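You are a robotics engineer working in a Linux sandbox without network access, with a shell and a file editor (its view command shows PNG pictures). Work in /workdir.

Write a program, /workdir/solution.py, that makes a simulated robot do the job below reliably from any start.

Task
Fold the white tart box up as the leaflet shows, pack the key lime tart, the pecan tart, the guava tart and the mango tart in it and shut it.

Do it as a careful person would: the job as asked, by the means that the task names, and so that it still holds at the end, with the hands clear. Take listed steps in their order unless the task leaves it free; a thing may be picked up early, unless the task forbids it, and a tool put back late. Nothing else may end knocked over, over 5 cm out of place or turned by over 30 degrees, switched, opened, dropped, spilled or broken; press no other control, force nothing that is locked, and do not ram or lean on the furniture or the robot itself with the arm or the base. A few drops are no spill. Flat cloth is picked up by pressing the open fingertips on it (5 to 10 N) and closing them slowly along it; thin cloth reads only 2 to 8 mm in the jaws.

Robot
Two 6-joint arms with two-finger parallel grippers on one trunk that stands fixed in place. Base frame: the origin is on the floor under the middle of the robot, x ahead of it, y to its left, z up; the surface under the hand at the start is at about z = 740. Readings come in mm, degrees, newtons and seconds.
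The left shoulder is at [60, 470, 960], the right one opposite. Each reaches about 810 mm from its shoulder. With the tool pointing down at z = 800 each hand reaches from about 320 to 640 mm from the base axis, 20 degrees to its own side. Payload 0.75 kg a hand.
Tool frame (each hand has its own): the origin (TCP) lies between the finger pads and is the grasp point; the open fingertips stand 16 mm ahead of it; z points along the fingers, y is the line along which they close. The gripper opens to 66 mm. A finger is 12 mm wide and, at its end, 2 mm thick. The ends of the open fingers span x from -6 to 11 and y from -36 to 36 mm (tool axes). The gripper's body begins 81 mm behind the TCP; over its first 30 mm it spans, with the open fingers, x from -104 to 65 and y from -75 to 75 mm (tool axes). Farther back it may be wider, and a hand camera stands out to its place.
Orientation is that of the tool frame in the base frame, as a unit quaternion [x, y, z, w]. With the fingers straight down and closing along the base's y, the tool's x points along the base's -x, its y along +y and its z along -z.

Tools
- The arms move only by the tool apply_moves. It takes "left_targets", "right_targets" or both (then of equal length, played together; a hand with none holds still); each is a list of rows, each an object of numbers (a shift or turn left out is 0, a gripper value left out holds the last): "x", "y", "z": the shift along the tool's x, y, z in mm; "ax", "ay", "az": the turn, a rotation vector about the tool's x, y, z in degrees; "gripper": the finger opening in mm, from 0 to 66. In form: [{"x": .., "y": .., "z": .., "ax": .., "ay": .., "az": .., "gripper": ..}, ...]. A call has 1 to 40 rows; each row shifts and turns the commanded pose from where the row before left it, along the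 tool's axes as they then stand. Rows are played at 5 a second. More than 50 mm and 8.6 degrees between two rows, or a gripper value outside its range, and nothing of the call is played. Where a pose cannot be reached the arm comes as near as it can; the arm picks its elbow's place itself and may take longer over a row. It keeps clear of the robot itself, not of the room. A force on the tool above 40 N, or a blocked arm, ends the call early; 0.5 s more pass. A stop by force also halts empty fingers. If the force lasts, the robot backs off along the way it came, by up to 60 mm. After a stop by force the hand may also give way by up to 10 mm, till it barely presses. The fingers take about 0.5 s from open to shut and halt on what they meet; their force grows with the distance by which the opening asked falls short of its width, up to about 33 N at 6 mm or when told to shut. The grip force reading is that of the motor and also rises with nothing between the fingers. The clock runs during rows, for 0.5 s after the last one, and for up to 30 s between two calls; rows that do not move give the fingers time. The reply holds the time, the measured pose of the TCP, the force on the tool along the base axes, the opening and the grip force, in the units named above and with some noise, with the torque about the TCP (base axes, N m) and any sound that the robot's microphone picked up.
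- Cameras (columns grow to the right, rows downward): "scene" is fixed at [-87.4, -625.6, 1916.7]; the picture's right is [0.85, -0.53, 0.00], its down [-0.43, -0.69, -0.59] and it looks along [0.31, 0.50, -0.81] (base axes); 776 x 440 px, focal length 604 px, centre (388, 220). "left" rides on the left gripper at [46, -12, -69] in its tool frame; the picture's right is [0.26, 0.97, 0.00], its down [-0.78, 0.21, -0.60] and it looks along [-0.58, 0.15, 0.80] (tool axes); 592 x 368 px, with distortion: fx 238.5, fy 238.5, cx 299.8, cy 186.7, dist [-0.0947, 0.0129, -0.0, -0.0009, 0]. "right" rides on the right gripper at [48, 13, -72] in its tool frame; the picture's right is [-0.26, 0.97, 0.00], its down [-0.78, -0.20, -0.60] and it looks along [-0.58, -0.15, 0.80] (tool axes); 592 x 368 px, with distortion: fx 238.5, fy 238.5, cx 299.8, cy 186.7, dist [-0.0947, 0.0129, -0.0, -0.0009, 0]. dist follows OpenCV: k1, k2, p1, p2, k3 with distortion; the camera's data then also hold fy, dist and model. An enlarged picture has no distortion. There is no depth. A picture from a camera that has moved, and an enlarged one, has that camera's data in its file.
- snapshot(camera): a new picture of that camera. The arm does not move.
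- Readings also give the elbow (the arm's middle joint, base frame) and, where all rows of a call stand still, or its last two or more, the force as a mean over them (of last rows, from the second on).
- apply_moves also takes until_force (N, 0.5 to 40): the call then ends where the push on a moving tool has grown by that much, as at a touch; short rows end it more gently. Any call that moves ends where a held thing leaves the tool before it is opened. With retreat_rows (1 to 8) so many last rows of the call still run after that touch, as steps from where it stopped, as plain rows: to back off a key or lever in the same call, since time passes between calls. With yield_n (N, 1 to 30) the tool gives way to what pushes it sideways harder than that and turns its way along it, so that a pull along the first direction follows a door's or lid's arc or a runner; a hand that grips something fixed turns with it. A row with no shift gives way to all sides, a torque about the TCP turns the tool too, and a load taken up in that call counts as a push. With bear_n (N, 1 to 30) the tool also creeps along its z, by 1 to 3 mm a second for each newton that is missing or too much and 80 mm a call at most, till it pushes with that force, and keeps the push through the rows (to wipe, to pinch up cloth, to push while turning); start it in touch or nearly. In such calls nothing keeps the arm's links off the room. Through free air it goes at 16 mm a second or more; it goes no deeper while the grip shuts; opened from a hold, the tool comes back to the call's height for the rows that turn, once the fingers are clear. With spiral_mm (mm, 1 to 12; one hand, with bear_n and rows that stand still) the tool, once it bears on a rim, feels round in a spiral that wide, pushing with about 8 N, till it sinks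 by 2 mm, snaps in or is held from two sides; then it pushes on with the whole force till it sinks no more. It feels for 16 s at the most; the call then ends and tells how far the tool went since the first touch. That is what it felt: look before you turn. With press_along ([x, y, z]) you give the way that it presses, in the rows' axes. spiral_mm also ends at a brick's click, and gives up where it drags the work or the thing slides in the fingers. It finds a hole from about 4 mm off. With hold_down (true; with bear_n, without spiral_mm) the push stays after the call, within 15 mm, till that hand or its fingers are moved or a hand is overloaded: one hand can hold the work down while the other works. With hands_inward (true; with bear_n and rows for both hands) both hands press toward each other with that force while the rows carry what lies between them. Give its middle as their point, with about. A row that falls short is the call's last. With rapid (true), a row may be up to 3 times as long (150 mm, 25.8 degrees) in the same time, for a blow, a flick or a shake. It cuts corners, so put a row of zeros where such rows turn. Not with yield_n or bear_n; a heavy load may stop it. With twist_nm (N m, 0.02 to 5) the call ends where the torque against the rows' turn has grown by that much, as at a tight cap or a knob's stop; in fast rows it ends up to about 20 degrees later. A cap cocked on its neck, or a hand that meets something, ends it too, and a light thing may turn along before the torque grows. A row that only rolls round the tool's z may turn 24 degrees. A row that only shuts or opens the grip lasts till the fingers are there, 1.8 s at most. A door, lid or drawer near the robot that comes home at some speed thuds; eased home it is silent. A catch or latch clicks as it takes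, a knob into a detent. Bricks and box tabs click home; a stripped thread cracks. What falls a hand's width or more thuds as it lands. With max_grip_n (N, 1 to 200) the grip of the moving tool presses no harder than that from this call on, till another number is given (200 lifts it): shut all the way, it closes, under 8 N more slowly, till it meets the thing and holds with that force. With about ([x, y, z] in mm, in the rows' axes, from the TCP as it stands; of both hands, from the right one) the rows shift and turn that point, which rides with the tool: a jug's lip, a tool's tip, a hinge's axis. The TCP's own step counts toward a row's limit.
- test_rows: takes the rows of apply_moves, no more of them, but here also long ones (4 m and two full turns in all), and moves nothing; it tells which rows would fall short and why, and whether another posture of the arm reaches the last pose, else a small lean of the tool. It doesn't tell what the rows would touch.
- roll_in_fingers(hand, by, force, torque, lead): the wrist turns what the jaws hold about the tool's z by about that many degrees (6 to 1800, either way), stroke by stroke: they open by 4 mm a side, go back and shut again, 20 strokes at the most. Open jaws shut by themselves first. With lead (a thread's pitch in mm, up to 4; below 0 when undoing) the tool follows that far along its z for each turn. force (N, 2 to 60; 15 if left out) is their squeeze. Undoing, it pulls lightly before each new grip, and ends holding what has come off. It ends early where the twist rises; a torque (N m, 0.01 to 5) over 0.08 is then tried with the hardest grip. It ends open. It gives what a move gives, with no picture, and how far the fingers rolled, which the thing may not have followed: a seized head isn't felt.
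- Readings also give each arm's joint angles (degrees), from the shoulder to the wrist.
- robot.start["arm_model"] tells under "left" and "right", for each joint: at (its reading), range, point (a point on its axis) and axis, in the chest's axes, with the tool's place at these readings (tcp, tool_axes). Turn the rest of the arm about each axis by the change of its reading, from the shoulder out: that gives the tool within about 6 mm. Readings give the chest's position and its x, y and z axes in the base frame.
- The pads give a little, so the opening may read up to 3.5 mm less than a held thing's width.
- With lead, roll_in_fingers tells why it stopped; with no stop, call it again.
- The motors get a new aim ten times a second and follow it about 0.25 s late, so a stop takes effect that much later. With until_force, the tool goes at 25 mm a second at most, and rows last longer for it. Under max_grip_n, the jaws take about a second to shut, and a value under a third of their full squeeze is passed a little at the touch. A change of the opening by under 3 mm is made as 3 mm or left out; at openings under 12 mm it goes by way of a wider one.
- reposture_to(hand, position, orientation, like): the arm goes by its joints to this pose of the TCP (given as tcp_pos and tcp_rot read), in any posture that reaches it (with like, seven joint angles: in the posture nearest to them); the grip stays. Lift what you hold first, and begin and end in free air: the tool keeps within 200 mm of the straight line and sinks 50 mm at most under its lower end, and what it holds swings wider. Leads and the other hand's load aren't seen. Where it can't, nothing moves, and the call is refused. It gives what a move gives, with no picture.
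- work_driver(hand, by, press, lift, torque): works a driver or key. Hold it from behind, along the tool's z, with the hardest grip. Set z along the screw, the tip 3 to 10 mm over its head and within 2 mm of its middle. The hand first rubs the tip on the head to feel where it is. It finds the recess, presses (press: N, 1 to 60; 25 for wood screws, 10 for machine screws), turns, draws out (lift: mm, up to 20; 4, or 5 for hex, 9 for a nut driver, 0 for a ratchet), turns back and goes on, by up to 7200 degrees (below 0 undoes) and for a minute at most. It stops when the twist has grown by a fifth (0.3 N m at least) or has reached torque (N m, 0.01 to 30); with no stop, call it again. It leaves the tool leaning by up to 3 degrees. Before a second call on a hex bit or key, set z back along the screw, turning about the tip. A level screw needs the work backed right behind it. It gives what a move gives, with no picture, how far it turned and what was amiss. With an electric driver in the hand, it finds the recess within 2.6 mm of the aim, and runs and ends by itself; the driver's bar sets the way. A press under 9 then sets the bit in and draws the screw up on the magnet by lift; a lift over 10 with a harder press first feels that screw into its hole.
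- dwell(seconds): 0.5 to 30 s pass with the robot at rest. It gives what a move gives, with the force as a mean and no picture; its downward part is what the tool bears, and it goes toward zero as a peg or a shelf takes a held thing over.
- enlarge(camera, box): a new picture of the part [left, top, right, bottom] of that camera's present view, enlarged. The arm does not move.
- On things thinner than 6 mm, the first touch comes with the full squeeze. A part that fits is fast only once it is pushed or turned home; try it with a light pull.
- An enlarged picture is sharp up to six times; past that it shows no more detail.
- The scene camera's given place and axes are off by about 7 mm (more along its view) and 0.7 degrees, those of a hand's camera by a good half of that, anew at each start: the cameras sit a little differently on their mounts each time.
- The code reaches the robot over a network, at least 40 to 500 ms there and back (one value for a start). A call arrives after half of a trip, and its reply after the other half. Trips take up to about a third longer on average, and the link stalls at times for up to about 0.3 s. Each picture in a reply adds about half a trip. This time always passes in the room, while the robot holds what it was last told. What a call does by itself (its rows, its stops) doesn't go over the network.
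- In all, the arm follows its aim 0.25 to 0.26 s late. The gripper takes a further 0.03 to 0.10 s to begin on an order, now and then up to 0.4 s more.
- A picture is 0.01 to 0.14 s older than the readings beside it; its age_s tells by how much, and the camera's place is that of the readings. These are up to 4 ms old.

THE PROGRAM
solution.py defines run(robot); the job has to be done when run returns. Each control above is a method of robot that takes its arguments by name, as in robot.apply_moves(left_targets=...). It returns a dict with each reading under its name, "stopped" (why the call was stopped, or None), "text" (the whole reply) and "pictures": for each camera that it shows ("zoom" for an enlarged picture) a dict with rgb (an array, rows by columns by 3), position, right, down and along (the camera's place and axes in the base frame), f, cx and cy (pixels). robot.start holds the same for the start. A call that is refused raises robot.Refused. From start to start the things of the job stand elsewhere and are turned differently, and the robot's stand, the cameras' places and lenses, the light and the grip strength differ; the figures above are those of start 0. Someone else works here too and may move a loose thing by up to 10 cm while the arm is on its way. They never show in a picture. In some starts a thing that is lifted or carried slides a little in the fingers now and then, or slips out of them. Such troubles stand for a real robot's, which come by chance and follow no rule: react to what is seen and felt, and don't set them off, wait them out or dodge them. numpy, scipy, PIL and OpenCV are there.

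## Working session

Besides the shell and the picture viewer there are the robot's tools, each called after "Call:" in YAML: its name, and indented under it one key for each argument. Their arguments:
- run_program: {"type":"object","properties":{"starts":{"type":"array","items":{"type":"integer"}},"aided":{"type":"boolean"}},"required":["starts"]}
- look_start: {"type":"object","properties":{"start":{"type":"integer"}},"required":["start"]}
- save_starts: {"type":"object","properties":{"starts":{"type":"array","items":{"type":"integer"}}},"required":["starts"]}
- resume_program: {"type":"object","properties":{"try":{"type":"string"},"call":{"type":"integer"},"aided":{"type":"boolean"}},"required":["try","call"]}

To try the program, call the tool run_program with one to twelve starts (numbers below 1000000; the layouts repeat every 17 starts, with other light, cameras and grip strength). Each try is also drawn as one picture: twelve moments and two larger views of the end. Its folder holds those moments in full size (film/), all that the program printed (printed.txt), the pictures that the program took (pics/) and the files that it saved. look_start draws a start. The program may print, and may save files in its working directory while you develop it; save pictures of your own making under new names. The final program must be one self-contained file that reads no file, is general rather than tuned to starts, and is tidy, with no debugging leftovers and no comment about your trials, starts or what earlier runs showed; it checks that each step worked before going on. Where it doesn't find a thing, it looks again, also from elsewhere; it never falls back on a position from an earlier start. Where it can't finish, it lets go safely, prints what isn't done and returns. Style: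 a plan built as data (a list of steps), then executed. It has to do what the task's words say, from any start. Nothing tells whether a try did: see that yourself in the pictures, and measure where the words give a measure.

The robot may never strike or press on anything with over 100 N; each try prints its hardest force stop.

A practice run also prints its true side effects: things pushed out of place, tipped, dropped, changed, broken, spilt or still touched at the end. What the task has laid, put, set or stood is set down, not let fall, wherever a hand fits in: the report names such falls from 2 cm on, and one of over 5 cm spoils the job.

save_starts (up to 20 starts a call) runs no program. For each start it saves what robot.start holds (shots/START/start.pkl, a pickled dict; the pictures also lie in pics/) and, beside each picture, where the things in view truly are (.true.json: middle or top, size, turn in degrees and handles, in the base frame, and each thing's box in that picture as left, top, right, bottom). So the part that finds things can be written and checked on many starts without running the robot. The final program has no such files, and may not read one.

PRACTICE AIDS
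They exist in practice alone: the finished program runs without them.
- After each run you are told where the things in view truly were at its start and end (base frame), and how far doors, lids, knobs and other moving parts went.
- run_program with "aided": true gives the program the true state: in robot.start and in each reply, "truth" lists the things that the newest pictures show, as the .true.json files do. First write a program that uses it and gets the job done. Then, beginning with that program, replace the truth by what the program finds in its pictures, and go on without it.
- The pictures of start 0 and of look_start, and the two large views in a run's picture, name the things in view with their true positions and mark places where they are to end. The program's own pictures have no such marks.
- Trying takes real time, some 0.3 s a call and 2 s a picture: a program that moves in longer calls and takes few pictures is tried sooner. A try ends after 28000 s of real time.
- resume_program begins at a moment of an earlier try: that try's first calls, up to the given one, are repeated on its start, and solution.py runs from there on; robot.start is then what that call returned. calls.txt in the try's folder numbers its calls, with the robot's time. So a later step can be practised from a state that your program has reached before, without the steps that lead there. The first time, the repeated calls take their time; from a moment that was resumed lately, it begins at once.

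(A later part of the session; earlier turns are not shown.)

```bash
cd /workdir; ls; ls dev; cat dev/mk.sh; wc -l dev/*.py; tail -60 solution.py
```

```text
__pycache__
dev
pics
runs
shots
solution.py
start0
cal.py
cal2.py
cal3.py
cal4.py
chk.py
core.py
devrig.py
exp.py
fing.py
fitj.py
fitj2.py
fitk.py
hand.py
last.sh
lib0.py
log.py
mk.sh
mock.py
mont.py
plot.py
rect.py
steps.py
vision.py
#!/bin/bash
cd /workdir; cat > dev/exp.py; cat dev/core.py $(ls dev/vision.py 2>/dev/null) dev/hand.py dev/devrig.py dev/steps.py dev/exp.py > solution.py; python3 dev/mock.py $1 2>&1 | tail -${2:-12}
   36 dev/cal.py
   30 dev/cal2.py
   39 dev/cal3.py
   36 dev/cal4.py
   23 dev/chk.py
  169 dev/core.py
  105 dev/devrig.py
   11 dev/exp.py
   18 dev/fing.py
   25 dev/fitj.py
   30 dev/fitj2.py
   25 dev/fitk.py
   30 dev/hand.py
   93 dev/lib0.py
    8 dev/log.py
   39 dev/mock.py
   10 dev/mont.py
   16 dev/plot.py
   26 dev/rect.py
  197 dev/steps.py
  110 dev/vision.py
 1076 total
        return (b.P(*(n*(x-(c@n).min())+t*(along-(c@t).mean())+Z*(z-c[:,2].min()))),b.R@R,g,None if F is None else b.V(*(n*F[0]+Z*F[1])))
    go=lambda w,**kw: d.go(**{h:w},**kw); A=lambda:d.T[name]['now']; E=lambda:(d.arm[h].tip(d.arm[h].q_read)[0]-d.arm[h].tip(d.arm[h].q)[0])@np.c_[b.V(*n),Z]
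    go([P(e+10,25,-2,yaw,5,None,66),P(e+10,10,-2,yaw,5)],free=True)
    go([P(e+8,0,-2,yaw,5),P(e+8,0,-2,yaw,5,(0,-down)),P(e,0,-2,yaw,5,(0,-down))]+[P(e,0,-2,yaw,5,(-f,-down)) for f in (N/3,N*2/3,N)],step=3); e0=E()
    go([P(e,0,top,yaw,5,(-N,-down))],spin=spin); a1=A()
    go([P(e-.5,0,top,y,k,(-N,-down)) for y,k in ((2,8),(-3,12),(-6,16))],spin=3); a2=A(); e2=E()
    go([P(e-.5,4,top,-6,16,(-5,1))],step=2); a3=A()
    print(f'N={N} down={down} spin={spin} err={err} top={top} yaw={yaw}: {a1} {a2} {a3}',e0,e2,E(),b.o[:2],d.arm[h].q)
    go([P(e-.5,1,top,-6,16),P(e+10,3,top,-6,16),P(e+10,8,top,-6,16)],step=6)
def tip_hold(d,h,x,y,R,force,above=50):
    b=Bx(d); P=lambda z,F=None:at(b.P(x,y,z),R,(3,0,0),0,F)
    p=d.arm[h].tip(d.arm[h].q)[0]
    if p[2]<760: d.go(**{h:[(p+[0,0,5],None),(p+[0,0,above-15],None)]},quiet=True)
    else: swing(d,h,*P(above+20)[:2])
    d.go(**{h:[P(above-15),P(12)]},free=True,quiet=True)
    d.go(**{h:[P(3),P(3,(0,0,-force))]},step=5)
def latch(d):
    b=Bx(d); d.mute=('back',)
    def W(y,z,lean,w=None): return F_(b,y,z,lean,(y+86)/cs(lean)[0],1,(0,-3))[:2]+((y+86)/cs(lean)[0] if w is None else w,b.V(0,0,-3))
    d.go(right=[W(-53,21,10),W(-57,15,7),W(-61,12,4),W(-66,11,2,10),W(-70,11,2,0)]+[W(-70,11,2,0)]*5,step=4,spin=3,max_grip_n=200)
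    d.go(right=[W(-73,11,2,0)]*5)
    d.call('snapshot',camera='right')
    d.go(right=[W(-73,11,2,60)]*4)
    d.go(right=[up(d,'right',70)])
def roll3(d):
    b=Bx(d); d.mute=('back',)
    def over(p,r=36,F=None):
        c,n=cs(p); y=-83.2+6.9*min(p/110,1)+r*n-2*c; z=54.5+r*c+2*n; lean=np.interp(p,(0,45,90,120,150,180),(42,35,30,20,12,6))
        Ly=np.interp(p,(45,90),(-105,-86)); return F_(b,y,z,lean,min(66,(y-Ly)/cs(lean)[0]),1,F or (4*max(c,0.5),-3*n))
    def arc(a,r=88): c,n=cs(a); return F_(b,-83.2-r*c-2*n,r*n,42,66,1)
    d.go(right=[F_(b,-175,75,42,66,1),F_(b,-165,62,42,66,1)],free=True,quiet=True)
    d.go(right=[arc(a) for a in (50,60,70,80)]+[over(0)],step=8)
    d.go(right=[over(p) for p in (15,30,45,60,75,90,100,110)],step=5,spin=3)
    W=lambda y,z,lean,w,F:F_(b,y,z,lean,w,1,F)
    d.go(right=[over(p) for p in (120,130,140)]+[W(-53,21,9,33,(-2,-3)),W(-57,15,4,32,(-5,-3)),W(-60,12,0,32,(-8,0))],step=4,spin=3)
    d.go(right=[W(-66,12,-2,32,(-11,1)),W(-74,12,-3,32,(-11,1))],step=3)
    d.go(right=[W(-74,12,-3,32,(-16,1))]*3,step=3)
    d.go(right=[W(-74,12,-3,32,(0,0)),W(-65,12,-3,32,(0,0))],step=3)
    d.go(right=[up(d,'right',70)])
def latch(d,dy=-70,L=-10,down=7):
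    b=Bx(d); d.mute=('back',)
    def W(y,z,lean,w,s=0,F=(0,-3)): return F_(b,y+s,z,lean,w,1,F)
    d.go(right=[W(-53,21,10,33),W(-56,16,6,30,dy/3),W(-57,13,0,30,dy*2/3),W(-57,12,L,35,dy)],step=8,spin=3,max_grip_n=200)
    d.go(right=[W(-57,12,L,35,dy,(0,-down))])
    p,R=d.arm['right'].tip(d.arm['right'].q); p=p+b.V(0,-8,0)
    d.go(right=[(p,R,0,(0,0,-down))]*8)
    d.call('snapshot',camera='right')
    d.go(right=[(p,R,40,(0,0,0))]*4)
    d.go(right=[up(d,'right',70)])
def run(robot):
    d=rig(robot,13,('047',110)); b=Bx(d); d.mute=('back',)
    P=lambda z,w,F=None,L=0:F_(b,-79.5,z,L,w,0,F)
    d.go(right=[P(75,36),P(24,36)],free=True)
    d.go(right=[P(24,0)]*6,max_grip_n=10)
    for f in (8,16,22): d.go(right=[P(24,0,(0,-f))]*3)
    d.go(right=[P(20,0,(0,0))]*2); d.go(right=[P(20,30)]*3+[P(75,30)])
    d.go(right=[P(75,0)]*3+[P(60,0),P(57,0)],step=6)
    for f in (8,16,22): d.go(right=[P(57,0,(0,-f))]*3)
    d.go(right=[P(57,0),F_(b,-30,110,10,0)]); d.go(right=[F_(b,-30,110,10,66)]*3)
    d.call('snapshot',camera='right')
```

```bash
cd /workdir; cat dev/core.py dev/hand.py dev/devrig.py
```

```text
import numpy as np, cv2
from scipy.spatial.transform import Rotation
from scipy.optimize import least_squares

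SIDES = ('left', 'right')
X, Y, Z = np.eye(3)
MIRROR = np.diag([1., -1, 1])
DOWN = np.diag([-1., 1, -1])
TIP = 16.


def unit(v):
    v = np.asarray(v, float)
    return v / np.linalg.norm(v)


def rot(axis, deg):
    k = unit(axis)
    c, s = np.cos(np.radians(deg)), np.sin(np.radians(deg))
    return c * np.eye(3) + s * np.array([[0, -k[2], k[1]], [k[2], 0, -k[0]], [-k[1], k[0], 0]]) + (1 - c) * np.outer(k, k)


def rotvec(R):
    return np.degrees(Rotation.from_matrix(R).as_rotvec())


def turn(v):
    return Rotation.from_rotvec(np.radians(v)).as_matrix()


def frame(z, y):
    z = unit(z)
    y = unit(np.asarray(y, float) - z * (z @ y))
    return np.column_stack([np.cross(y, z), y, z])


SHOULDER = np.array([60., -470, 960])
UPPER, FORE, WRIST = np.array([60., 0, 300]), 300., 199.8
LIMITS = np.array([[-175, 175], [-104, 70], [2, 178], [-175, 175], [-105, 126], [-175, 175]], float)
STRAIGHT = np.array([[0, 0, 1.], [0, 1, 0], [-1, 0, 0]])


def links(side, q):
    """Tool pose, joint axes and points on them; the left arm is the mirror image of the right."""
    R1 = rot(Z, q[0])
    elbow = SHOULDER + R1 @ rot(Y, q[1]) @ UPPER
    R3 = R1 @ rot(Y, q[1] + q[2] - 90)
    wrist = elbow + R3[:, 0] * FORE
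    R4 = R3 @ rot(X, q[3])
    R6 = R4 @ rot(Y, q[4]) @ rot(X, q[5])
    p, R = wrist + R6[:, 0] * WRIST, R6 @ STRAIGHT
    axes = np.array([Z, R1[:, 1], R1[:, 1], R3[:, 0], R4[:, 1], R6[:, 0]])
    points = np.array([SHOULDER, SHOULDER, elbow, wrist, wrist, wrist])
    if side == 'left':
        return MIRROR @ p, MIRROR @ R @ MIRROR, -axes @ MIRROR, points @ MIRROR
    return p, R, axes, points


def forward(side, q):
    return links(side, q)[:2]


def inverse(side, p, R, near=None):
    if side == 'left':
        p, R = MIRROR @ p, MIRROR @ R @ MIRROR
    R6 = R @ STRAIGHT.T
    w = p - R6[:, 0] * WRIST - SHOULDER
    d, upper = np.linalg.norm(w), np.linalg.norm(UPPER)
    if d > upper + FORE - 1 or d < 100:
        return None
    rise = np.degrees(np.arcsin(w[2] / d))
    a = np.degrees(np.arccos((upper ** 2 + d * d - FORE ** 2) / (2 * upper * d)))
    b = np.degrees(np.arccos((FORE ** 2 + d * d - upper ** 2) / (2 * FORE * d)))
    q1 = np.degrees(np.arctan2(w[1], w[0]))
    q2 = 90 - rise - a - np.degrees(np.arctan2(UPPER[0], UPPER[2]))
    M = (rot(Z, q1) @ rot(Y, b - rise)).T @ R6
    q = np.r_[q1, q2, b - rise + 90 - q2, np.degrees([np.arctan2(M[1, 0], -M[2, 0]), np.arccos(np.clip(M[0, 0], -1, 1)),
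                                                      np.arctan2(M[0, 1], M[0, 2])])]
    if near is None:
        return q
    both = [near + (v - near + 180) % 360 - 180 for v in (q, q + [0, 0, 0, 180, -2 * q[4], 180])]
    return min(both, key=lambda v: np.abs(v - near).sum())


def weight_torque(side, q):
    p, R, axes, points = links(side, q)
    masses = ((1, 0.8, (points[1] + points[2]) / 2), (3, 0.9, (points[2] + points[3]) / 2), (5, 1.0, points[3] + R[:, 2] * 80))
    torque = np.zeros(6)
    for last, mass, centre in masses:
        torque[:last + 1] += np.einsum('ij,ij->i', axes, np.cross(centre - points, -Z * mass * 9.81e-3))[:last + 1]
    return torque


SAG = np.array([0, -0.125, -0.05, 0, 0, 0])
FRICTION = np.array([0.16, 1.05, 0.38, 0.13, 0.14, 0.17])


STIFFNESS = np.array([130, 190, 280, 60, 130, 30.])


def lead(side, q, way, push=None):
    """How far the joints' command has to lie ahead of q, against weight and friction and to push with a force."""
    g = weight_torque(side, q)
    friction = FRICTION.copy()
    friction[1] += 0.07 * (g[1] - 7.3)
    ahead = SAG * g + friction * way
    if push is not None:
        p, R, axes, points = links(side, q)
        ahead += np.degrees(np.cross(axes, p + TIP * R[:, 2] - points) @ push / 1000 / STIFFNESS)
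    return ahead


class Unreachable(Exception):
    pass


class Arm:
    """One arm: keeps track of its commanded pose and turns paths of the fingertips into rows."""

    def __init__(self, side, reading):
        self.side = side
        self.offsets, self.shift = np.zeros(6), np.zeros(3)
        self.read(reading)
        self.q = self.q_read.copy()
        self.way = np.array([0, 0.35, 0, 0, 0, 0])
        self.aim = forward(side, self.q + lead(side, self.q, self.way))
        self.grip = self.width

    def read(self, reading):
        s = self.side
        q = np.array(reading[s + '_joint angles'], float)[[0, 1, 3, 4, 5, 6]]
        self.R_read = Rotation.from_quat(reading[s + '_tcp_rot']).as_matrix()
        self.p_read = np.array(reading[s + '_tcp_pos'], float)
        fine = inverse(s, self.p_read, self.R_read, q)
        self.q_read = fine if fine is not None and np.abs(fine - q).max() < 0.6 else q
        self.width, self.moment = reading[s + '_width'], np.array(reading[s + '_moment'], float)
        self.force = np.array(reading.get(s + '_mean force', reading[s + '_force']), float)

    def tip(self, q):
        p, R = forward(self.side, q + self.offsets)
        return p + self.shift + TIP * R[:, 2], R

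    def joints(self, tip, R, near):
        q = inverse(self.side, tip - self.shift - TIP * R[:, 2], R, near + self.offsets)
        q = None if q is None else q - self.offsets
        if q is None or np.any(q < LIMITS[:, 0] + 2) or np.any(q > LIMITS[:, 1] - 2):
            raise Unreachable(f'{self.side} hand cannot reach {np.round(tip)} {q}')
        return q

    def rows(self, path):
        """path: one (tip, R, grip) a row. Gives (row, state) pairs."""
        q, way, (p, R), out = self.q, self.way, self.aim, []
        for tip, Q, grip, push in path:
            new = self.joints(tip, Q, q)
            way = np.clip(way + (new - q) / 0.06, -1, 1)
            q = new
            p1, R1 = forward(self.side, q + lead(self.side, q, way, push) + getattr(self, 'extra', 0))
            row = dict(zip(('x', 'y', 'z', 'ax', 'ay', 'az'), map(float, np.r_[R.T @ (p1 - p), rotvec(R.T @ R1)])))
            if grip is not None:
                row['gripper'] = float(grip)
            p, R = p1, R1
            out.append((row, (q, way, (p, R))))
        return out

    def learn(self, gain):
        """After a move through free air, put the miss down to the tracked command."""
        now = inverse(self.side, *self.aim, self.q)
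        if now is not None:
            self.aim = forward(self.side, now + gain * (self.q_read - self.q))


# ---------------------------------------------------------------- the shape of the hands

def hand_boxes(side, width):
    """The hand as boxes in the tool's axes: (low corner, high corner)."""
    s, w = (-1 if side == 'left' else 1), width / 2
    boxes = [((-36, -50, -112), (36, 50, -81)), ((-20, -75, -112), (20, 75, -81)), ((-104, -25, -130), (-30, 25, -85)),
             ((36, 13 * s - 14, -88), (65, 13 * s + 14, -58)), ((-38, -32, -200), (32, 32, -112))]
    for z0, z1, x0, x1, thick in ((6, 16, -5, 10, 6), (-10, 6, -8, 13, 13), (-30, -10, -12, 16, 21), (-81, -30, -20, 22, 38)):
        boxes += [((x0, w, z0), (x1, w + thick, z1)), ((x0, -w - thick, z0), (x1, -w, z1))]
    return np.array(boxes, float)


def box_points(boxes, count=4):
    grid = np.stack(np.meshgrid(*[np.linspace(0, 1, count)] * 3), -1).reshape(-1, 3)
    grid = grid[np.any((grid == 0) | (grid == 1), 1)]
    return (boxes[:, :1] + grid * (boxes[:, 1:] - boxes[:, :1])).reshape(-1, 3)


def box_distance(points, boxes):
    d = np.abs(points[:, None] - boxes.mean(1)) - (boxes[:, 1] - boxes[:, 0]) / 2
    return np.linalg.norm(np.maximum(d, 0), axis=2) + np.minimum(d.max(2), 0)


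def hands_apart(poses, widths):
    """Least distance between the two hands; poses: (TCP, R) of the left and the right one."""
    boxes = [hand_boxes(s, w) for s, w in zip(SIDES, widths)]
    return min(box_distance((box_points(boxes[a], 5) @ poses[a][1].T + poses[a][0] - poses[b][0]) @ poses[b][1], boxes[b]).min()
               for a, b in ((0, 1), (1, 0)))
import pickle, os, time
np.set_printoptions(precision=1, suppress=True, linewidth=170)
class Rig:
    mute=(); hush=False
    def __init__(s,robot,resume=None):
        s.robot=robot; s.T={}; s.n=0; s.states={}
        s.arm={h:Arm(h,robot.start) for h in SIDES} if resume is None else None
        if resume:
            import glob
            st=pickle.load(open(glob.glob(f'/workdir/runs/{resume[0]}_*/states.pkl')[0],'rb'))
            s.states={k:v for k,v in st.items() if k<=resume[1]}
            s.n=resume[1]; a,s.T=pickle.loads(st[s.n]); s.arm={}
            for h in SIDES: s.arm[h]=Arm.__new__(Arm); s.arm[h].__dict__.update(a[h])
        s.take(robot.start,0)
    def take(s,r,n=1):
        s.n+=n; s.last=r
        for t in r.get('truth',[]) or []:
            t=dict(t,n=s.n); s.T[t['name'].replace('white tart box ','')]=t
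        if 'left_tcp_pos' in r:
            for a in s.arm.values(): a.read(r)
        s.keep(); return r
    def keep(s):
        s.states[s.n]=pickle.dumps(({h:a.__dict__ for h,a in s.arm.items()},s.T)); pickle.dump(s.states,open('states.pkl','wb'))
    def call(s,name,**kw): return s.take(getattr(s.robot,name)(**kw))
    def dense(s,h,way,step,spin):
        a=s.arm[h]; p,R=a.tip(a.q); out=[]; f0=getattr(a,'push',np.zeros(3))
        for w in way:
            q=p if w[0] is None else np.array(w[0],float); Q=R if len(w)<2 or w[1] is None else w[1]; g=w[2] if len(w)>2 else None; f=np.array(w[3],float) if len(w)>3 and w[3] is not None else np.zeros(3)
            v=rotvec(R.T@Q); n=max(1,int(np.ceil(max(np.linalg.norm(q-p)/step,np.linalg.norm(v)/spin,np.linalg.norm(f-f0)/4)-1e-6)))
            out+=[(p+(q-p)*k/n,R@turn(v*k/n),g,f0+(f-f0)*k/n) for k in range(1,n+1)]; p,R,f0=q,Q,f
        a.push=f0
        return out
    def go(s,left=None,right=None,step=25,spin=5,free=False,quiet=False,**kw):
        before={h:getattr(s.arm[h],'push',np.zeros(3)) for h in SIDES}
        for k in range(6):
            for h in SIDES: s.arm[h].push=before[h]
            P={h:s.dense(h,v,step*.7**k,spin*.7**k) for h,v in (('left',left),('right',right)) if v}
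            n=max(map(len,P.values()))
            P={h:s.arm[h].rows(v+[v[-1]]*(n-len(v))) for h,v in P.items()}
            if all(np.linalg.norm([r[c] for c in 'xyz'])<49 and np.linalg.norm([r[c] for c in ('ax','ay','az')])<8.4 for v in P.values() for r,_ in v): break
        worst=99; low=99
        for i in range(n):
            Q=[(P[h][i][1][0] if h in P else s.arm[h].q) for h in SIDES]; T=[s.arm[h].tip(q) for h,q in zip(SIDES,Q)]; T=[(p-TIP*R[:,2],R) for p,R in T]
            W=[P[h][i][0].get('gripper',s.arm[h].width) if h in P else s.arm[h].width for h in SIDES]
            if i%2==0 or i==n-1: worst=min(worst,hands_apart(T,W))
            for h,(p,R),w in zip(SIDES,T,W): low=min(low,(box_points(hand_boxes(h,w)[:5],2)@R.T+p)[:,2].min()-740)
        if worst<12 or low<5: print(f'WARN before #{s.n+1}: hands {worst:.0f} apart, body {low:.0f} over table')
        for i in range(0,n,40):
            r=s.call('apply_moves',**{h+'_targets':[a for a,b in v[i:i+40]] for h,v in P.items()},**kw)
            for h,v in P.items(): a=s.arm[h]; a.q,a.way,a.aim=v[i:i+40][-1][1]
            if r['stopped'] or 'out of reach' in r['text']:
                print('STOP',r['stopped'],[l for l in r['text'].split('\n') if 'reach' in l])
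                for h in P: a=s.arm[h]; a.q=a.q_read.copy(); a.aim=(a.p_read,a.R_read); a.push=np.zeros(3); a.extra=np.zeros(6)
                break
            extra=[l for l in r['text'].split('\n') if not l.startswith(('left_','right_','time','chest','left joints','right joints','stops so'))]
            if extra: print('TEXT',extra)
        if not quiet and not s.hush: s.show(P)
        if free:
            for h in P: s.arm[h].learn(0.6)
        s.keep(); return r
    def settle(s,h,tries=3,tol=0.8,limit=14,quiet=False):
        a=s.arm[h]; a.extra=getattr(a,'extra',np.zeros(6))
        for k in range(tries):
            if np.linalg.norm(a.tip(a.q)[0]-a.tip(a.q_read)[0])<tol: break
            a.extra=a.extra+0.9*(a.q-a.q_read); m=np.linalg.norm(a.tip(a.q+a.extra)[0]-a.tip(a.q)[0])
            a.extra*=min(1,limit/m)
            s.go(**{h:[(None,None,None,getattr(a,'push',None))]*2},quiet=True)
        if not quiet: s.show([h])
    def relax(s,h): s.arm[h].extra=np.zeros(6)
    def show(s,hs=SIDES):
        o=f"#{s.n} t={s.last.get('time')}"
        for h in hs:
            a=s.arm[h]; p,R=a.tip(a.q_read); c,C=a.tip(a.q)
            o+=f" {h[0].upper()} {s.tobox(p)} e={p-c} F={a.force} w={a.width}"
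        print(o,'|',s.angles())
    def angles(s):
        b=s.T.get('white tart box'); o=f"box {b['centre'][0]:.0f},{b['centre'][1]:.0f},{b['centre'][2]-741:.0f} {b['yaw']:.0f} t{b['tilt']} " if b else ''
        return o+' '.join(f"{''.join(w[0] for w in k.split()) if k!='lid' else k}={t['now']:.1f}" for k,t in s.T.items() if 'now' in t and t['n']==s.n and abs(t["now"])>0.25 and not any(w in k for w in s.mute))
    def boxpose(s):
        if 'inside' not in s.T: return np.zeros(3),np.eye(3)
        t=s.T['inside']; o,R=np.array(t['top'])-[0,0,3],rot(Z,t['yaw']); o[2]=740
        N={k:v for k,v in {'front wall':(0,-83.2),'right side':(91.4,-1.7),'left side':(-91.4,-1.7),'back wall':(0,79.8)}.items() if k in s.T and s.T[k]['n']==t['n']}
        if len(N)<3: return o,R
        A=np.array(list(N.values())); P=np.array([s.T[k]['pivot'][:2] for k in N]); a,b=A-A.mean(0),P-P.mean(0)
        R=rot(Z,np.degrees(np.arctan2((a[:,0]*b[:,1]-a[:,1]*b[:,0]).sum(),(a*b).sum())))
        return np.r_[P.mean(0)-R[:2,:2]@A.mean(0),740],R
    def tobox(s,p):
        o,R=s.boxpose(); return R.T@(p-o)
    def B(s,*p):
        o,R=s.boxpose(); return o+R@np.array(p,float)
    def tool(s,lean,y):
        """lean: (x,y) of the direction in which the fingers point, in degrees from straight down; y: closing direction; box axes"""
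        o,R=s.boxpose(); a=np.hypot(*lean)
        z=np.r_[np.array(lean)/max(a,1e-9)*np.sin(np.radians(a)),-np.cos(np.radians(a))]
        return R@frame(z,np.array(y,float))
    def zoom(s,p,half=110,camera='scene'):
        c=s.cam; d=np.array(p)-c['position']; z=d@c['along']; u=c['cx']+c['f']*(d@c['right'])/z; v=c['cy']+c['f']*(d@c['down'])/z; w=half*c['f']/z
        return s.call('enlarge',camera='scene',box=[int(max(0,u-w)),int(max(0,v-w*.57)),int(min(776,u+w)),int(min(440,v+w*.57))])
def rig(robot,start,resume=None):
    d=Rig(robot,resume)
    if start==13:
        for h,c in (('left',[-0.66,-0.48,0.37,1.95,0.76,-3.68,3.65,1.09,-2.47]),('right',[-0.42,-0.05,-0.11,0.96,1.66,0.9,5.06,1.68,-2.59])): d.arm[h].offsets,d.arm[h].shift=np.array(c[:6]),np.array(c[6:])
    d.cam=pickle.load(open(f'/workdir/shots/{start}/start.pkl','rb'))['pictures']['scene']; return d

def at(p,R,off,g=None,f=None): return (np.array(p,float)-R@np.array(off,float),R,g,f)
```

```bash
cd /workdir; cat dev/steps.py
```

```text
def cs(a): return np.cos(np.radians(a)),np.sin(np.radians(a))
class Bx:
    def __init__(s,d): s.o,s.R=d.boxpose()
    def P(s,*p): return s.o+s.R@np.array(p,float)
    def V(s,*v): return s.R@np.array(v,float)
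    def T(s,lean,y):
        a=np.hypot(*lean); return s.R@frame(np.r_[np.array(lean)/max(a,1e-9)*cs(a)[1],-cs(a)[0]],np.array(y,float))
def up(d,h,dz):
    p,R=d.arm[h].tip(d.arm[h].q); return (p+[0,0,dz],R)
def hold(d,h,x,y,R=None,force=20,above=90,w=66):
    b=Bx(d); R=R if R is not None else (b.T((0,35),(-1,0,0)) if h=='right' else b.T((0,-30),(1,0,0)))
    c=min([(-3,0,0),(9,0,0)],key=lambda c:(R@c)[2])
    d.go(**{h:[at(b.P(x,y,above),R,c,w),at(b.P(x,y,14),R,c)]},free=True,quiet=True)
    d.go(**{h:[at(b.P(x,y,3),R,c)]+[at(b.P(x,y,3),R,c,None,(0,0,-f)) for f in (force/2,force)]},step=5)
def side(d,s,y0=45,top=160,force=12):
    b=Bx(d); P=walk(d,'left',b,s*X,s*Y,s,144.2,s*y0)
    def arc(a,f=4):
        c,n=cs(a); u=np.array([c,n]); N=np.array([n,-c]); ov=np.interp(a,(10,40,74),(6,7,13))
        p=[91.4,1.5]+1.5*N+(52.8*u-ov*np.array(cs(74)) if a<74 else (52.8-ov)*u)
        return P(p[0],max(p[1],0),25 if s>0 else np.interp(a,(40,110),(25,-15)),-6,16,-f*(N if a>74 else np.array(cs(-16))))
    d.go(left=[arc(a,f) for a,f in ((10,8),(15,7),(20,6),(30,5))],step=3); d.show(['left'])
    d.go(left=[arc(a) for a in range(40,91,10)],step=6)
    d.go(left=[arc(a) for a in (100,110,120,130,140)]+[arc(150,6),arc(top,force)],step=6)
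    d.call('dwell',seconds=5); d.show(['left'])
    d.go(left=[arc(a,1) for a in (140,130,120,110)]+[P(x,z,25 if s>0 else -5,-6,16) for x,z in ((100,42),(112,50),(115,75))],step=8)
def ang(d,name): return d.T[name]['now']
def carry(d,h,s,to,yaw,y0=50):
    b=Bx(d); a=np.clip(ang(d,'right side' if s>0 else 'left side')+2,80,90); c,n=cs(a)
    R=b.T((-s*(90-a),0),(1,0,0)); P=lambda r:b.P(s*(91.4+r*c),y0,1.5+r*n)
    d.go(**{h:[(P(90),R,50),(P(32),R)]},free=True,quiet=True)
    d.go(**{h:[(None,None,0)]*4},quiet=True)
    Q=rot(Z,yaw)@b.R.T; p=np.r_[to,740]+Q@(P(32)-b.o)
    d.go(**{h:[(p,Q@R)]},step=12,spin=3)
    if type(d.robot).__name__=='Mock': d.boxpose=lambda:(np.r_[to,740.],rot(Z,yaw))
    d.go(**{h:[(None,None,40)]*3+[(p-60*(Q@R)[:,2],None)]})
def ear(d,h,s,e,top=153,r=43,z=33,flip=1,lean=0,t0=-22):
    """e=+1 back ear, -1 front ear"""
    b=Bx(d); c,n=cs(89)
    u=np.array([s*c,0,n]); H=np.array([s*91.4,76.4 if e>0 else -80,1.5]); inward=np.array([-s*n,0,c])
    def pose(t,height=z,g=None):
        ct,st=cs(t); rad=e*Y*ct+inward*st
        R=frame(-u*cs(lean)[0]+rad*cs(lean)[1],np.cross(-u,flip*rad))
        return (b.P(*(H+u*height+rad*r))-3*flip*b.R@rad,b.R@R,g)
    swing(d,h,*pose(t0,75)[:2]); d.go(**{h:[pose(t0,72,56),pose(t0)]},free=True,spin=7)
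    d.go(**{h:[pose(t0,z,0)]*4},quiet=True,max_grip_n=15)
    d.go(**{h:[pose(t) for t in np.linspace(t0,top,28)[1:]]},spin=7)
    d.call('dwell',seconds=4); d.show([h])
    d.go(**{h:[pose(t) for t in np.linspace(top,90,11)[1:]]},spin=7)
    d.go(**{h:[pose(90,z,20)]*3+[pose(90,75)]})

def swing(d,h,tip,R,q6=None):
    """to a pose by joint interpolation, so that the wrist's roll goes the way that stays in range"""
    a=d.arm[h]; q=a.joints(np.array(tip,float),R,np.r_[a.q[:5],0])
    n=int(max(np.abs(q-a.q).max()/6,np.linalg.norm(a.tip(q)[0]-a.tip(a.q)[0])/25))+1
    d.go(**{h:[a.tip(a.q+(q-a.q)*k/n) for k in range(1,n+1)]},step=45,spin=8,quiet=True)
def walk(d,h,b,n,t,sg,e,along):
    """get a fingertip under the flat edge at distance e along n"""
    n,t=np.array(n,float),np.array(t,float); C=np.array([(-3,33*sg,0),(9,33*sg,0.)])
    def P(x,z,roll,yaw,scoop,F=None,g=None):
        R=rot(np.cross(t,n),yaw)@rot(np.cross(Z,n),scoop)@rot(np.cross(Z,t),roll)@frame(-Z,sg*n); c=C@R.T
        return (b.P(*(n*(x-(c@n).min())+t*(along-(c@t).mean())+Z*(z-c[:,2].min()))),b.R@R,g,None if F is None else b.V(*(n*F[0]+Z*F[1])))
    go=lambda w,**kw: d.go(**{h:w},**kw)
    swing(d,h,*P(e+10,75,-2,10,5)[:2])
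    go([P(e+10,60,-2,10,5,None,66),P(e+10,10,-2,10,5)],free=True,quiet=True)
    go([P(e+8,0,-2,10,5),P(e+8,0,-2,10,5,(0,-3)),P(e,0,-2,10,5,(0,-3))]+[P(e,0,-2,10,5,(-f,-3)) for f in (4,8,11)],step=3)
    go([P(e,0,25,10,5,(-11,-3))],spin=3)
    go([P(e-.5,0,25,y,k,(-11,-3)) for y,k in ((2,8),(-3,12),(-6,16))],spin=3)
    return P
def F_(b,y,z,lean,w,finger=0,F=None):
    return at(b.P(0,y,z),b.T((0,lean),(0,1,0)),(3,finger*w/2,0),w,F if F is None else b.V(0,*F))
def pin(d,y,lean,force):
    b=Bx(d); R=b.T((0,-lean),(0,1,0)); P=lambda z,F=None:(b.P(3,y,z+1),R,0,F)
    p=d.arm['left'].tip(d.arm['left'].q)[0]
    if p[2]<760: d.go(left=[(p+[0,0,5],None),(p+[0,0,45],None)],quiet=True)
    else: swing(d,'left',*P(80)[:2])
    d.go(left=[P(45),P(12)],free=True,quiet=True)
    d.go(left=[P(3),P(3,(0,0,-force))],step=5)
def pt(fw,T,r,out=0):
    c,n=cs(fw); C,N=cs(fw+T); return -83.2-53*c-r*C-out*N, 1.5+53*n+r*N-out*C
def precrease(d):
    pin(d,25,28,16)
    b=Bx(d); P=walk(d,'right',b,-Y,X,-1,192.7,0)
    d.go(right=[P(191,0,25,-6,28,(-4,-2)),P(188,0,20,-6,40,(-2,-1))],spin=3)
    d.go(right=[P(183,2,10,0,42),P(179,4,0,0,42)],step=4)
    pin(d,-112,38,18); b=Bx(d)
    d.go(right=[F_(b,*pt(0,T,44,2),42,w,-1) for T,w in ((25,66),(40,60),(55,50))],step=6)
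    d.go(right=[F_(b,*pt(0,T,44,2),42,w,-1) for T,w in ((70,35),(88,22))],step=6)
    d.call('dwell',seconds=2); d.show()
    d.go(right=[F_(b,*pt(0,T,44,2),42,w,-1) for T,w in ((70,30),(50,30),(35,30))]+[F_(b,-205,25,42,30,-1),F_(b,-205,25,42,0)],step=8)
def precrease2(d):
    pin(d,25,28,22); b=Bx(d)
    d.go(right=[F_(b,*pt(0,T,42,4),42,0) for T in (35,50,65,80,95,110)],step=6)
    d.go(right=[F_(b,*pt(0,T,42,4),l,0) for T,l in ((125,35),(140,28),(150,22),(160,18))],step=6)
    d.call('dwell',seconds=4); d.show()
    d.go(right=[F_(b,*pt(0,T,42,4),l,0) for T,l in ((140,25),(120,30),(100,30),(80,30))]+[F_(b,-160,45,30,0)],step=8)
def pinchlift(d):
    b=Bx(d)
    d.go(right=[F_(b,-160,75,15,0),F_(b,-138,75,3,50),F_(b,-138,36,3,50)],free=True)
    d.go(right=[F_(b,-138,36,3,0)]*4,max_grip_n=200)
    arc=lambda f,w=0:F_(b,-138+53*(1-cs(f)[0]),36+53*cs(f)[1],3,w)
    d.go(right=[arc(f) for f in (10,20,30,40,50)],step=6)
    d.call('dwell',seconds=2)
    d.go(right=[arc(40),arc(30),arc(30,30),arc(30,66),arc(30,66)],step=6)
def roll(d):
    b=Bx(d); d.mute=('back',)
    def over(p,r=33,F=None):
        c,n=cs(p); y=-81+r*n-2*c; z=54.5+r*c+2*n; lean=np.interp(p,(65,90,120,150,180),(36,28,18,10,6))
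        return F_(b,y,z,lean,min(66,(y+86)/cs(lean)[0]),1,F or (5+max(0,-c)*2,-4*n))
    def arc(a,r=38,lean=42): c,n=cs(a); return F_(b,-83.2-r*c-1.5*n,1.5+r*n-1.5*c,lean,66,-1,(4*n,4*c))
    d.go(right=[F_(b,-155,14,42,66,-1),F_(b,-150,7,42,66,-1)],free=True)
    d.go(right=[arc(a) for a in (15,30,45,60)],step=6)
    d.go(right=[arc(a) for a in (70,80,88)],step=6); d.settle('right')
    for ps in ((65,75),(85,95),(105,115),(125,135)): d.go(right=[over(p) for p in ps],step=5,spin=3)
    d.call('snapshot',camera='right')
    d.go(left=[up(d,'left',15),(b.P(0,60,110),None)],quiet=True)
    for ps in ((145,155),(165,172),(178,)): d.go(right=[over(p,F=(0,0)) for p in ps],step=5,spin=3)
    d.go(right=[(None,None,0)]*5,max_grip_n=200); d.relax('right')
    d.go(right=[(None,None,60)]*4)
    d.go(right=[up(d,'right',70)])
def front_lift(d):
    b=Bx(d); P=walk(d,'right',b,-Y,X,-1,192.7,0)
    d.go(right=[P(191,0,25,-6,28,(-4,-2)),P(188,0,20,-6,40,(-2,-1))],spin=3)
    d.go(right=[P(178,1,10,0,42),P(168,8,0,0,42)],step=4)
    def arc(a,r=80): c,n=cs(a); return P(83.2+r*c+2*n,r*n,0,0,42)
    d.go(right=[arc(a) for a in range(15,96,10)],step=8)
    d.call('dwell',seconds=2); d.show(['right'])
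    d.go(right=[arc(a) for a in (85,70,55,45)]+[P(200,60,0,0,42)],step=12)
def roll2(d):
    b=Bx(d); d.mute=('back',)
    def over(p,r=36,F=None):
        c,n=cs(p); y=-83.2+6.9*min(p/110,1)+r*n-2*c; z=54.5+r*c+2*n; lean=np.interp(p,(0,45,90,120,150,180),(42,35,30,20,12,6))
        Ly=np.interp(p,(45,90),(-105,-86)); return F_(b,y,z,lean,min(66,(y-Ly)/cs(lean)[0]),1,F or (4*max(c,0.5),-3*n))
    def arc(a,r=88): c,n=cs(a); return F_(b,-83.2-r*c-2*n,r*n,42,66,1)
    d.go(right=[F_(b,-175,75,42,66,1),F_(b,-165,62,42,66,1)],free=True,quiet=True)
    d.go(right=[arc(a) for a in (50,60,70,80)]+[over(0)],step=8)
    for ps in ((15,30,45),(60,75,90),(100,110,120),(130,140)): d.go(right=[over(p) for p in ps],step=5,spin=3)
    d.call('snapshot',camera='right')
    d.go(left=[up(d,'left',15),(b.P(0,60,110),None)])
    for ps in ((150,160),(170,178)): d.go(right=[over(p,F=(0,-3)) for p in ps],step=5,spin=3)
    d.go(right=[(None,None,0,(0,0,-3))]*5,max_grip_n=15)
    d.go(right=[(None,None,30)]*3)
    d.go(right=[up(d,'right',70)])
def walktest(d,h,n,t,sg,e,along,name,N,down,spin,err,top=25,yaw=10):
    b=Bx(d); e+=err
    n,t=np.array(n,float),np.array(t,float); C=np.array([(-3,33*sg,0),(9,33*sg,0.)])
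    def P(x,z,roll,yaw,scoop,F=None,g=None):
        R=rot(np.cross(t,n),yaw)@rot(np.cross(Z,n),scoop)@rot(np.cross(Z,t),roll)@frame(-Z,sg*n); c=C@R.T
        return (b.P(*(n*(x-(c@n).min())+t*(along-(c@t).mean())+Z*(z-c[:,2].min()))),b.R@R,g,None if F is None else b.V(*(n*F[0]+Z*F[1])))
    go=lambda w,**kw: d.go(**{h:w},**kw); A=lambda:d.T[name]['now']; E=lambda:(d.arm[h].tip(d.arm[h].q_read)[0]-d.arm[h].tip(d.arm[h].q)[0])@np.c_[b.V(*n),Z]
    go([P(e+10,25,-2,yaw,5,None,66),P(e+10,10,-2,yaw,5)],free=True)
    go([P(e+8,0,-2,yaw,5),P(e+8,0,-2,yaw,5,(0,-down)),P(e,0,-2,yaw,5,(0,-down))]+[P(e,0,-2,yaw,5,(-f,-down)) for f in (N/3,N*2/3,N)],step=3); e0=E()
    go([P(e,0,top,yaw,5,(-N,-down))],spin=spin); a1=A()
    go([P(e-.5,0,top,y,k,(-N,-down)) for y,k in ((2,8),(-3,12),(-6,16))],spin=3); a2=A(); e2=E()
    go([P(e-.5,4,top,-6,16,(-5,1))],step=2); a3=A()
    print(f'N={N} down={down} spin={spin} err={err} top={top} yaw={yaw}: {a1} {a2} {a3}',e0,e2,E(),b.o[:2],d.arm[h].q)
    go([P(e-.5,1,top,-6,16),P(e+10,3,top,-6,16),P(e+10,8,top,-6,16)],step=6)
def tip_hold(d,h,x,y,R,force,above=50):
    b=Bx(d); P=lambda z,F=None:at(b.P(x,y,z),R,(3,0,0),0,F)
    p=d.arm[h].tip(d.arm[h].q)[0]
    if p[2]<760: d.go(**{h:[(p+[0,0,5],None),(p+[0,0,above-15],None)]},quiet=True)
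    else: swing(d,h,*P(above+20)[:2])
    d.go(**{h:[P(above-15),P(12)]},free=True,quiet=True)
    d.go(**{h:[P(3),P(3,(0,0,-force))]},step=5)
def latch(d):
    b=Bx(d); d.mute=('back',)
    def W(y,z,lean,w=None): return F_(b,y,z,lean,(y+86)/cs(lean)[0],1,(0,-3))[:2]+((y+86)/cs(lean)[0] if w is None else w,b.V(0,0,-3))
    d.go(right=[W(-53,21,10),W(-57,15,7),W(-61,12,4),W(-66,11,2,10),W(-70,11,2,0)]+[W(-70,11,2,0)]*5,step=4,spin=3,max_grip_n=200)
    d.go(right=[W(-73,11,2,0)]*5)
    d.call('snapshot',camera='right')
    d.go(right=[W(-73,11,2,60)]*4)
    d.go(right=[up(d,'right',70)])
def roll3(d):
    b=Bx(d); d.mute=('back',)
    def over(p,r=36,F=None):
        c,n=cs(p); y=-83.2+6.9*min(p/110,1)+r*n-2*c; z=54.5+r*c+2*n; lean=np.interp(p,(0,45,90,120,150,180),(42,35,30,20,12,6))
        Ly=np.interp(p,(45,90),(-105,-86)); return F_(b,y,z,lean,min(66,(y-Ly)/cs(lean)[0]),1,F or (4*max(c,0.5),-3*n))
    def arc(a,r=88): c,n=cs(a); return F_(b,-83.2-r*c-2*n,r*n,42,66,1)
    d.go(right=[F_(b,-175,75,42,66,1),F_(b,-165,62,42,66,1)],free=True,quiet=True)
    d.go(right=[arc(a) for a in (50,60,70,80)]+[over(0)],step=8)
    d.go(right=[over(p) for p in (15,30,45,60,75,90,100,110)],step=5,spin=3)
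    W=lambda y,z,lean,w,F:F_(b,y,z,lean,w,1,F)
    d.go(right=[over(p) for p in (120,130,140)]+[W(-53,21,9,33,(-2,-3)),W(-57,15,4,32,(-5,-3)),W(-60,12,0,32,(-8,0))],step=4,spin=3)
    d.go(right=[W(-66,12,-2,32,(-11,1)),W(-74,12,-3,32,(-11,1))],step=3)
    d.go(right=[W(-74,12,-3,32,(-16,1))]*3,step=3)
    d.go(right=[W(-74,12,-3,32,(0,0)),W(-65,12,-3,32,(0,0))],step=3)
    d.go(right=[up(d,'right',70)])
def latch(d,dy=-70,L=-10,down=7):
    b=Bx(d); d.mute=('back',)
    def W(y,z,lean,w,s=0,F=(0,-3)): return F_(b,y+s,z,lean,w,1,F)
    d.go(right=[W(-53,21,10,33),W(-56,16,6,30,dy/3),W(-57,13,0,30,dy*2/3),W(-57,12,L,35,dy)],step=8,spin=3,max_grip_n=200)
    d.go(right=[W(-57,12,L,35,dy,(0,-down))])
    p,R=d.arm['right'].tip(d.arm['right'].q); p=p+b.V(0,-8,0)
    d.go(right=[(p,R,0,(0,0,-down))]*8)
    d.call('snapshot',camera='right')
    d.go(right=[(p,R,40,(0,0,0))]*4)
    d.go(right=[up(d,'right',70)])
```

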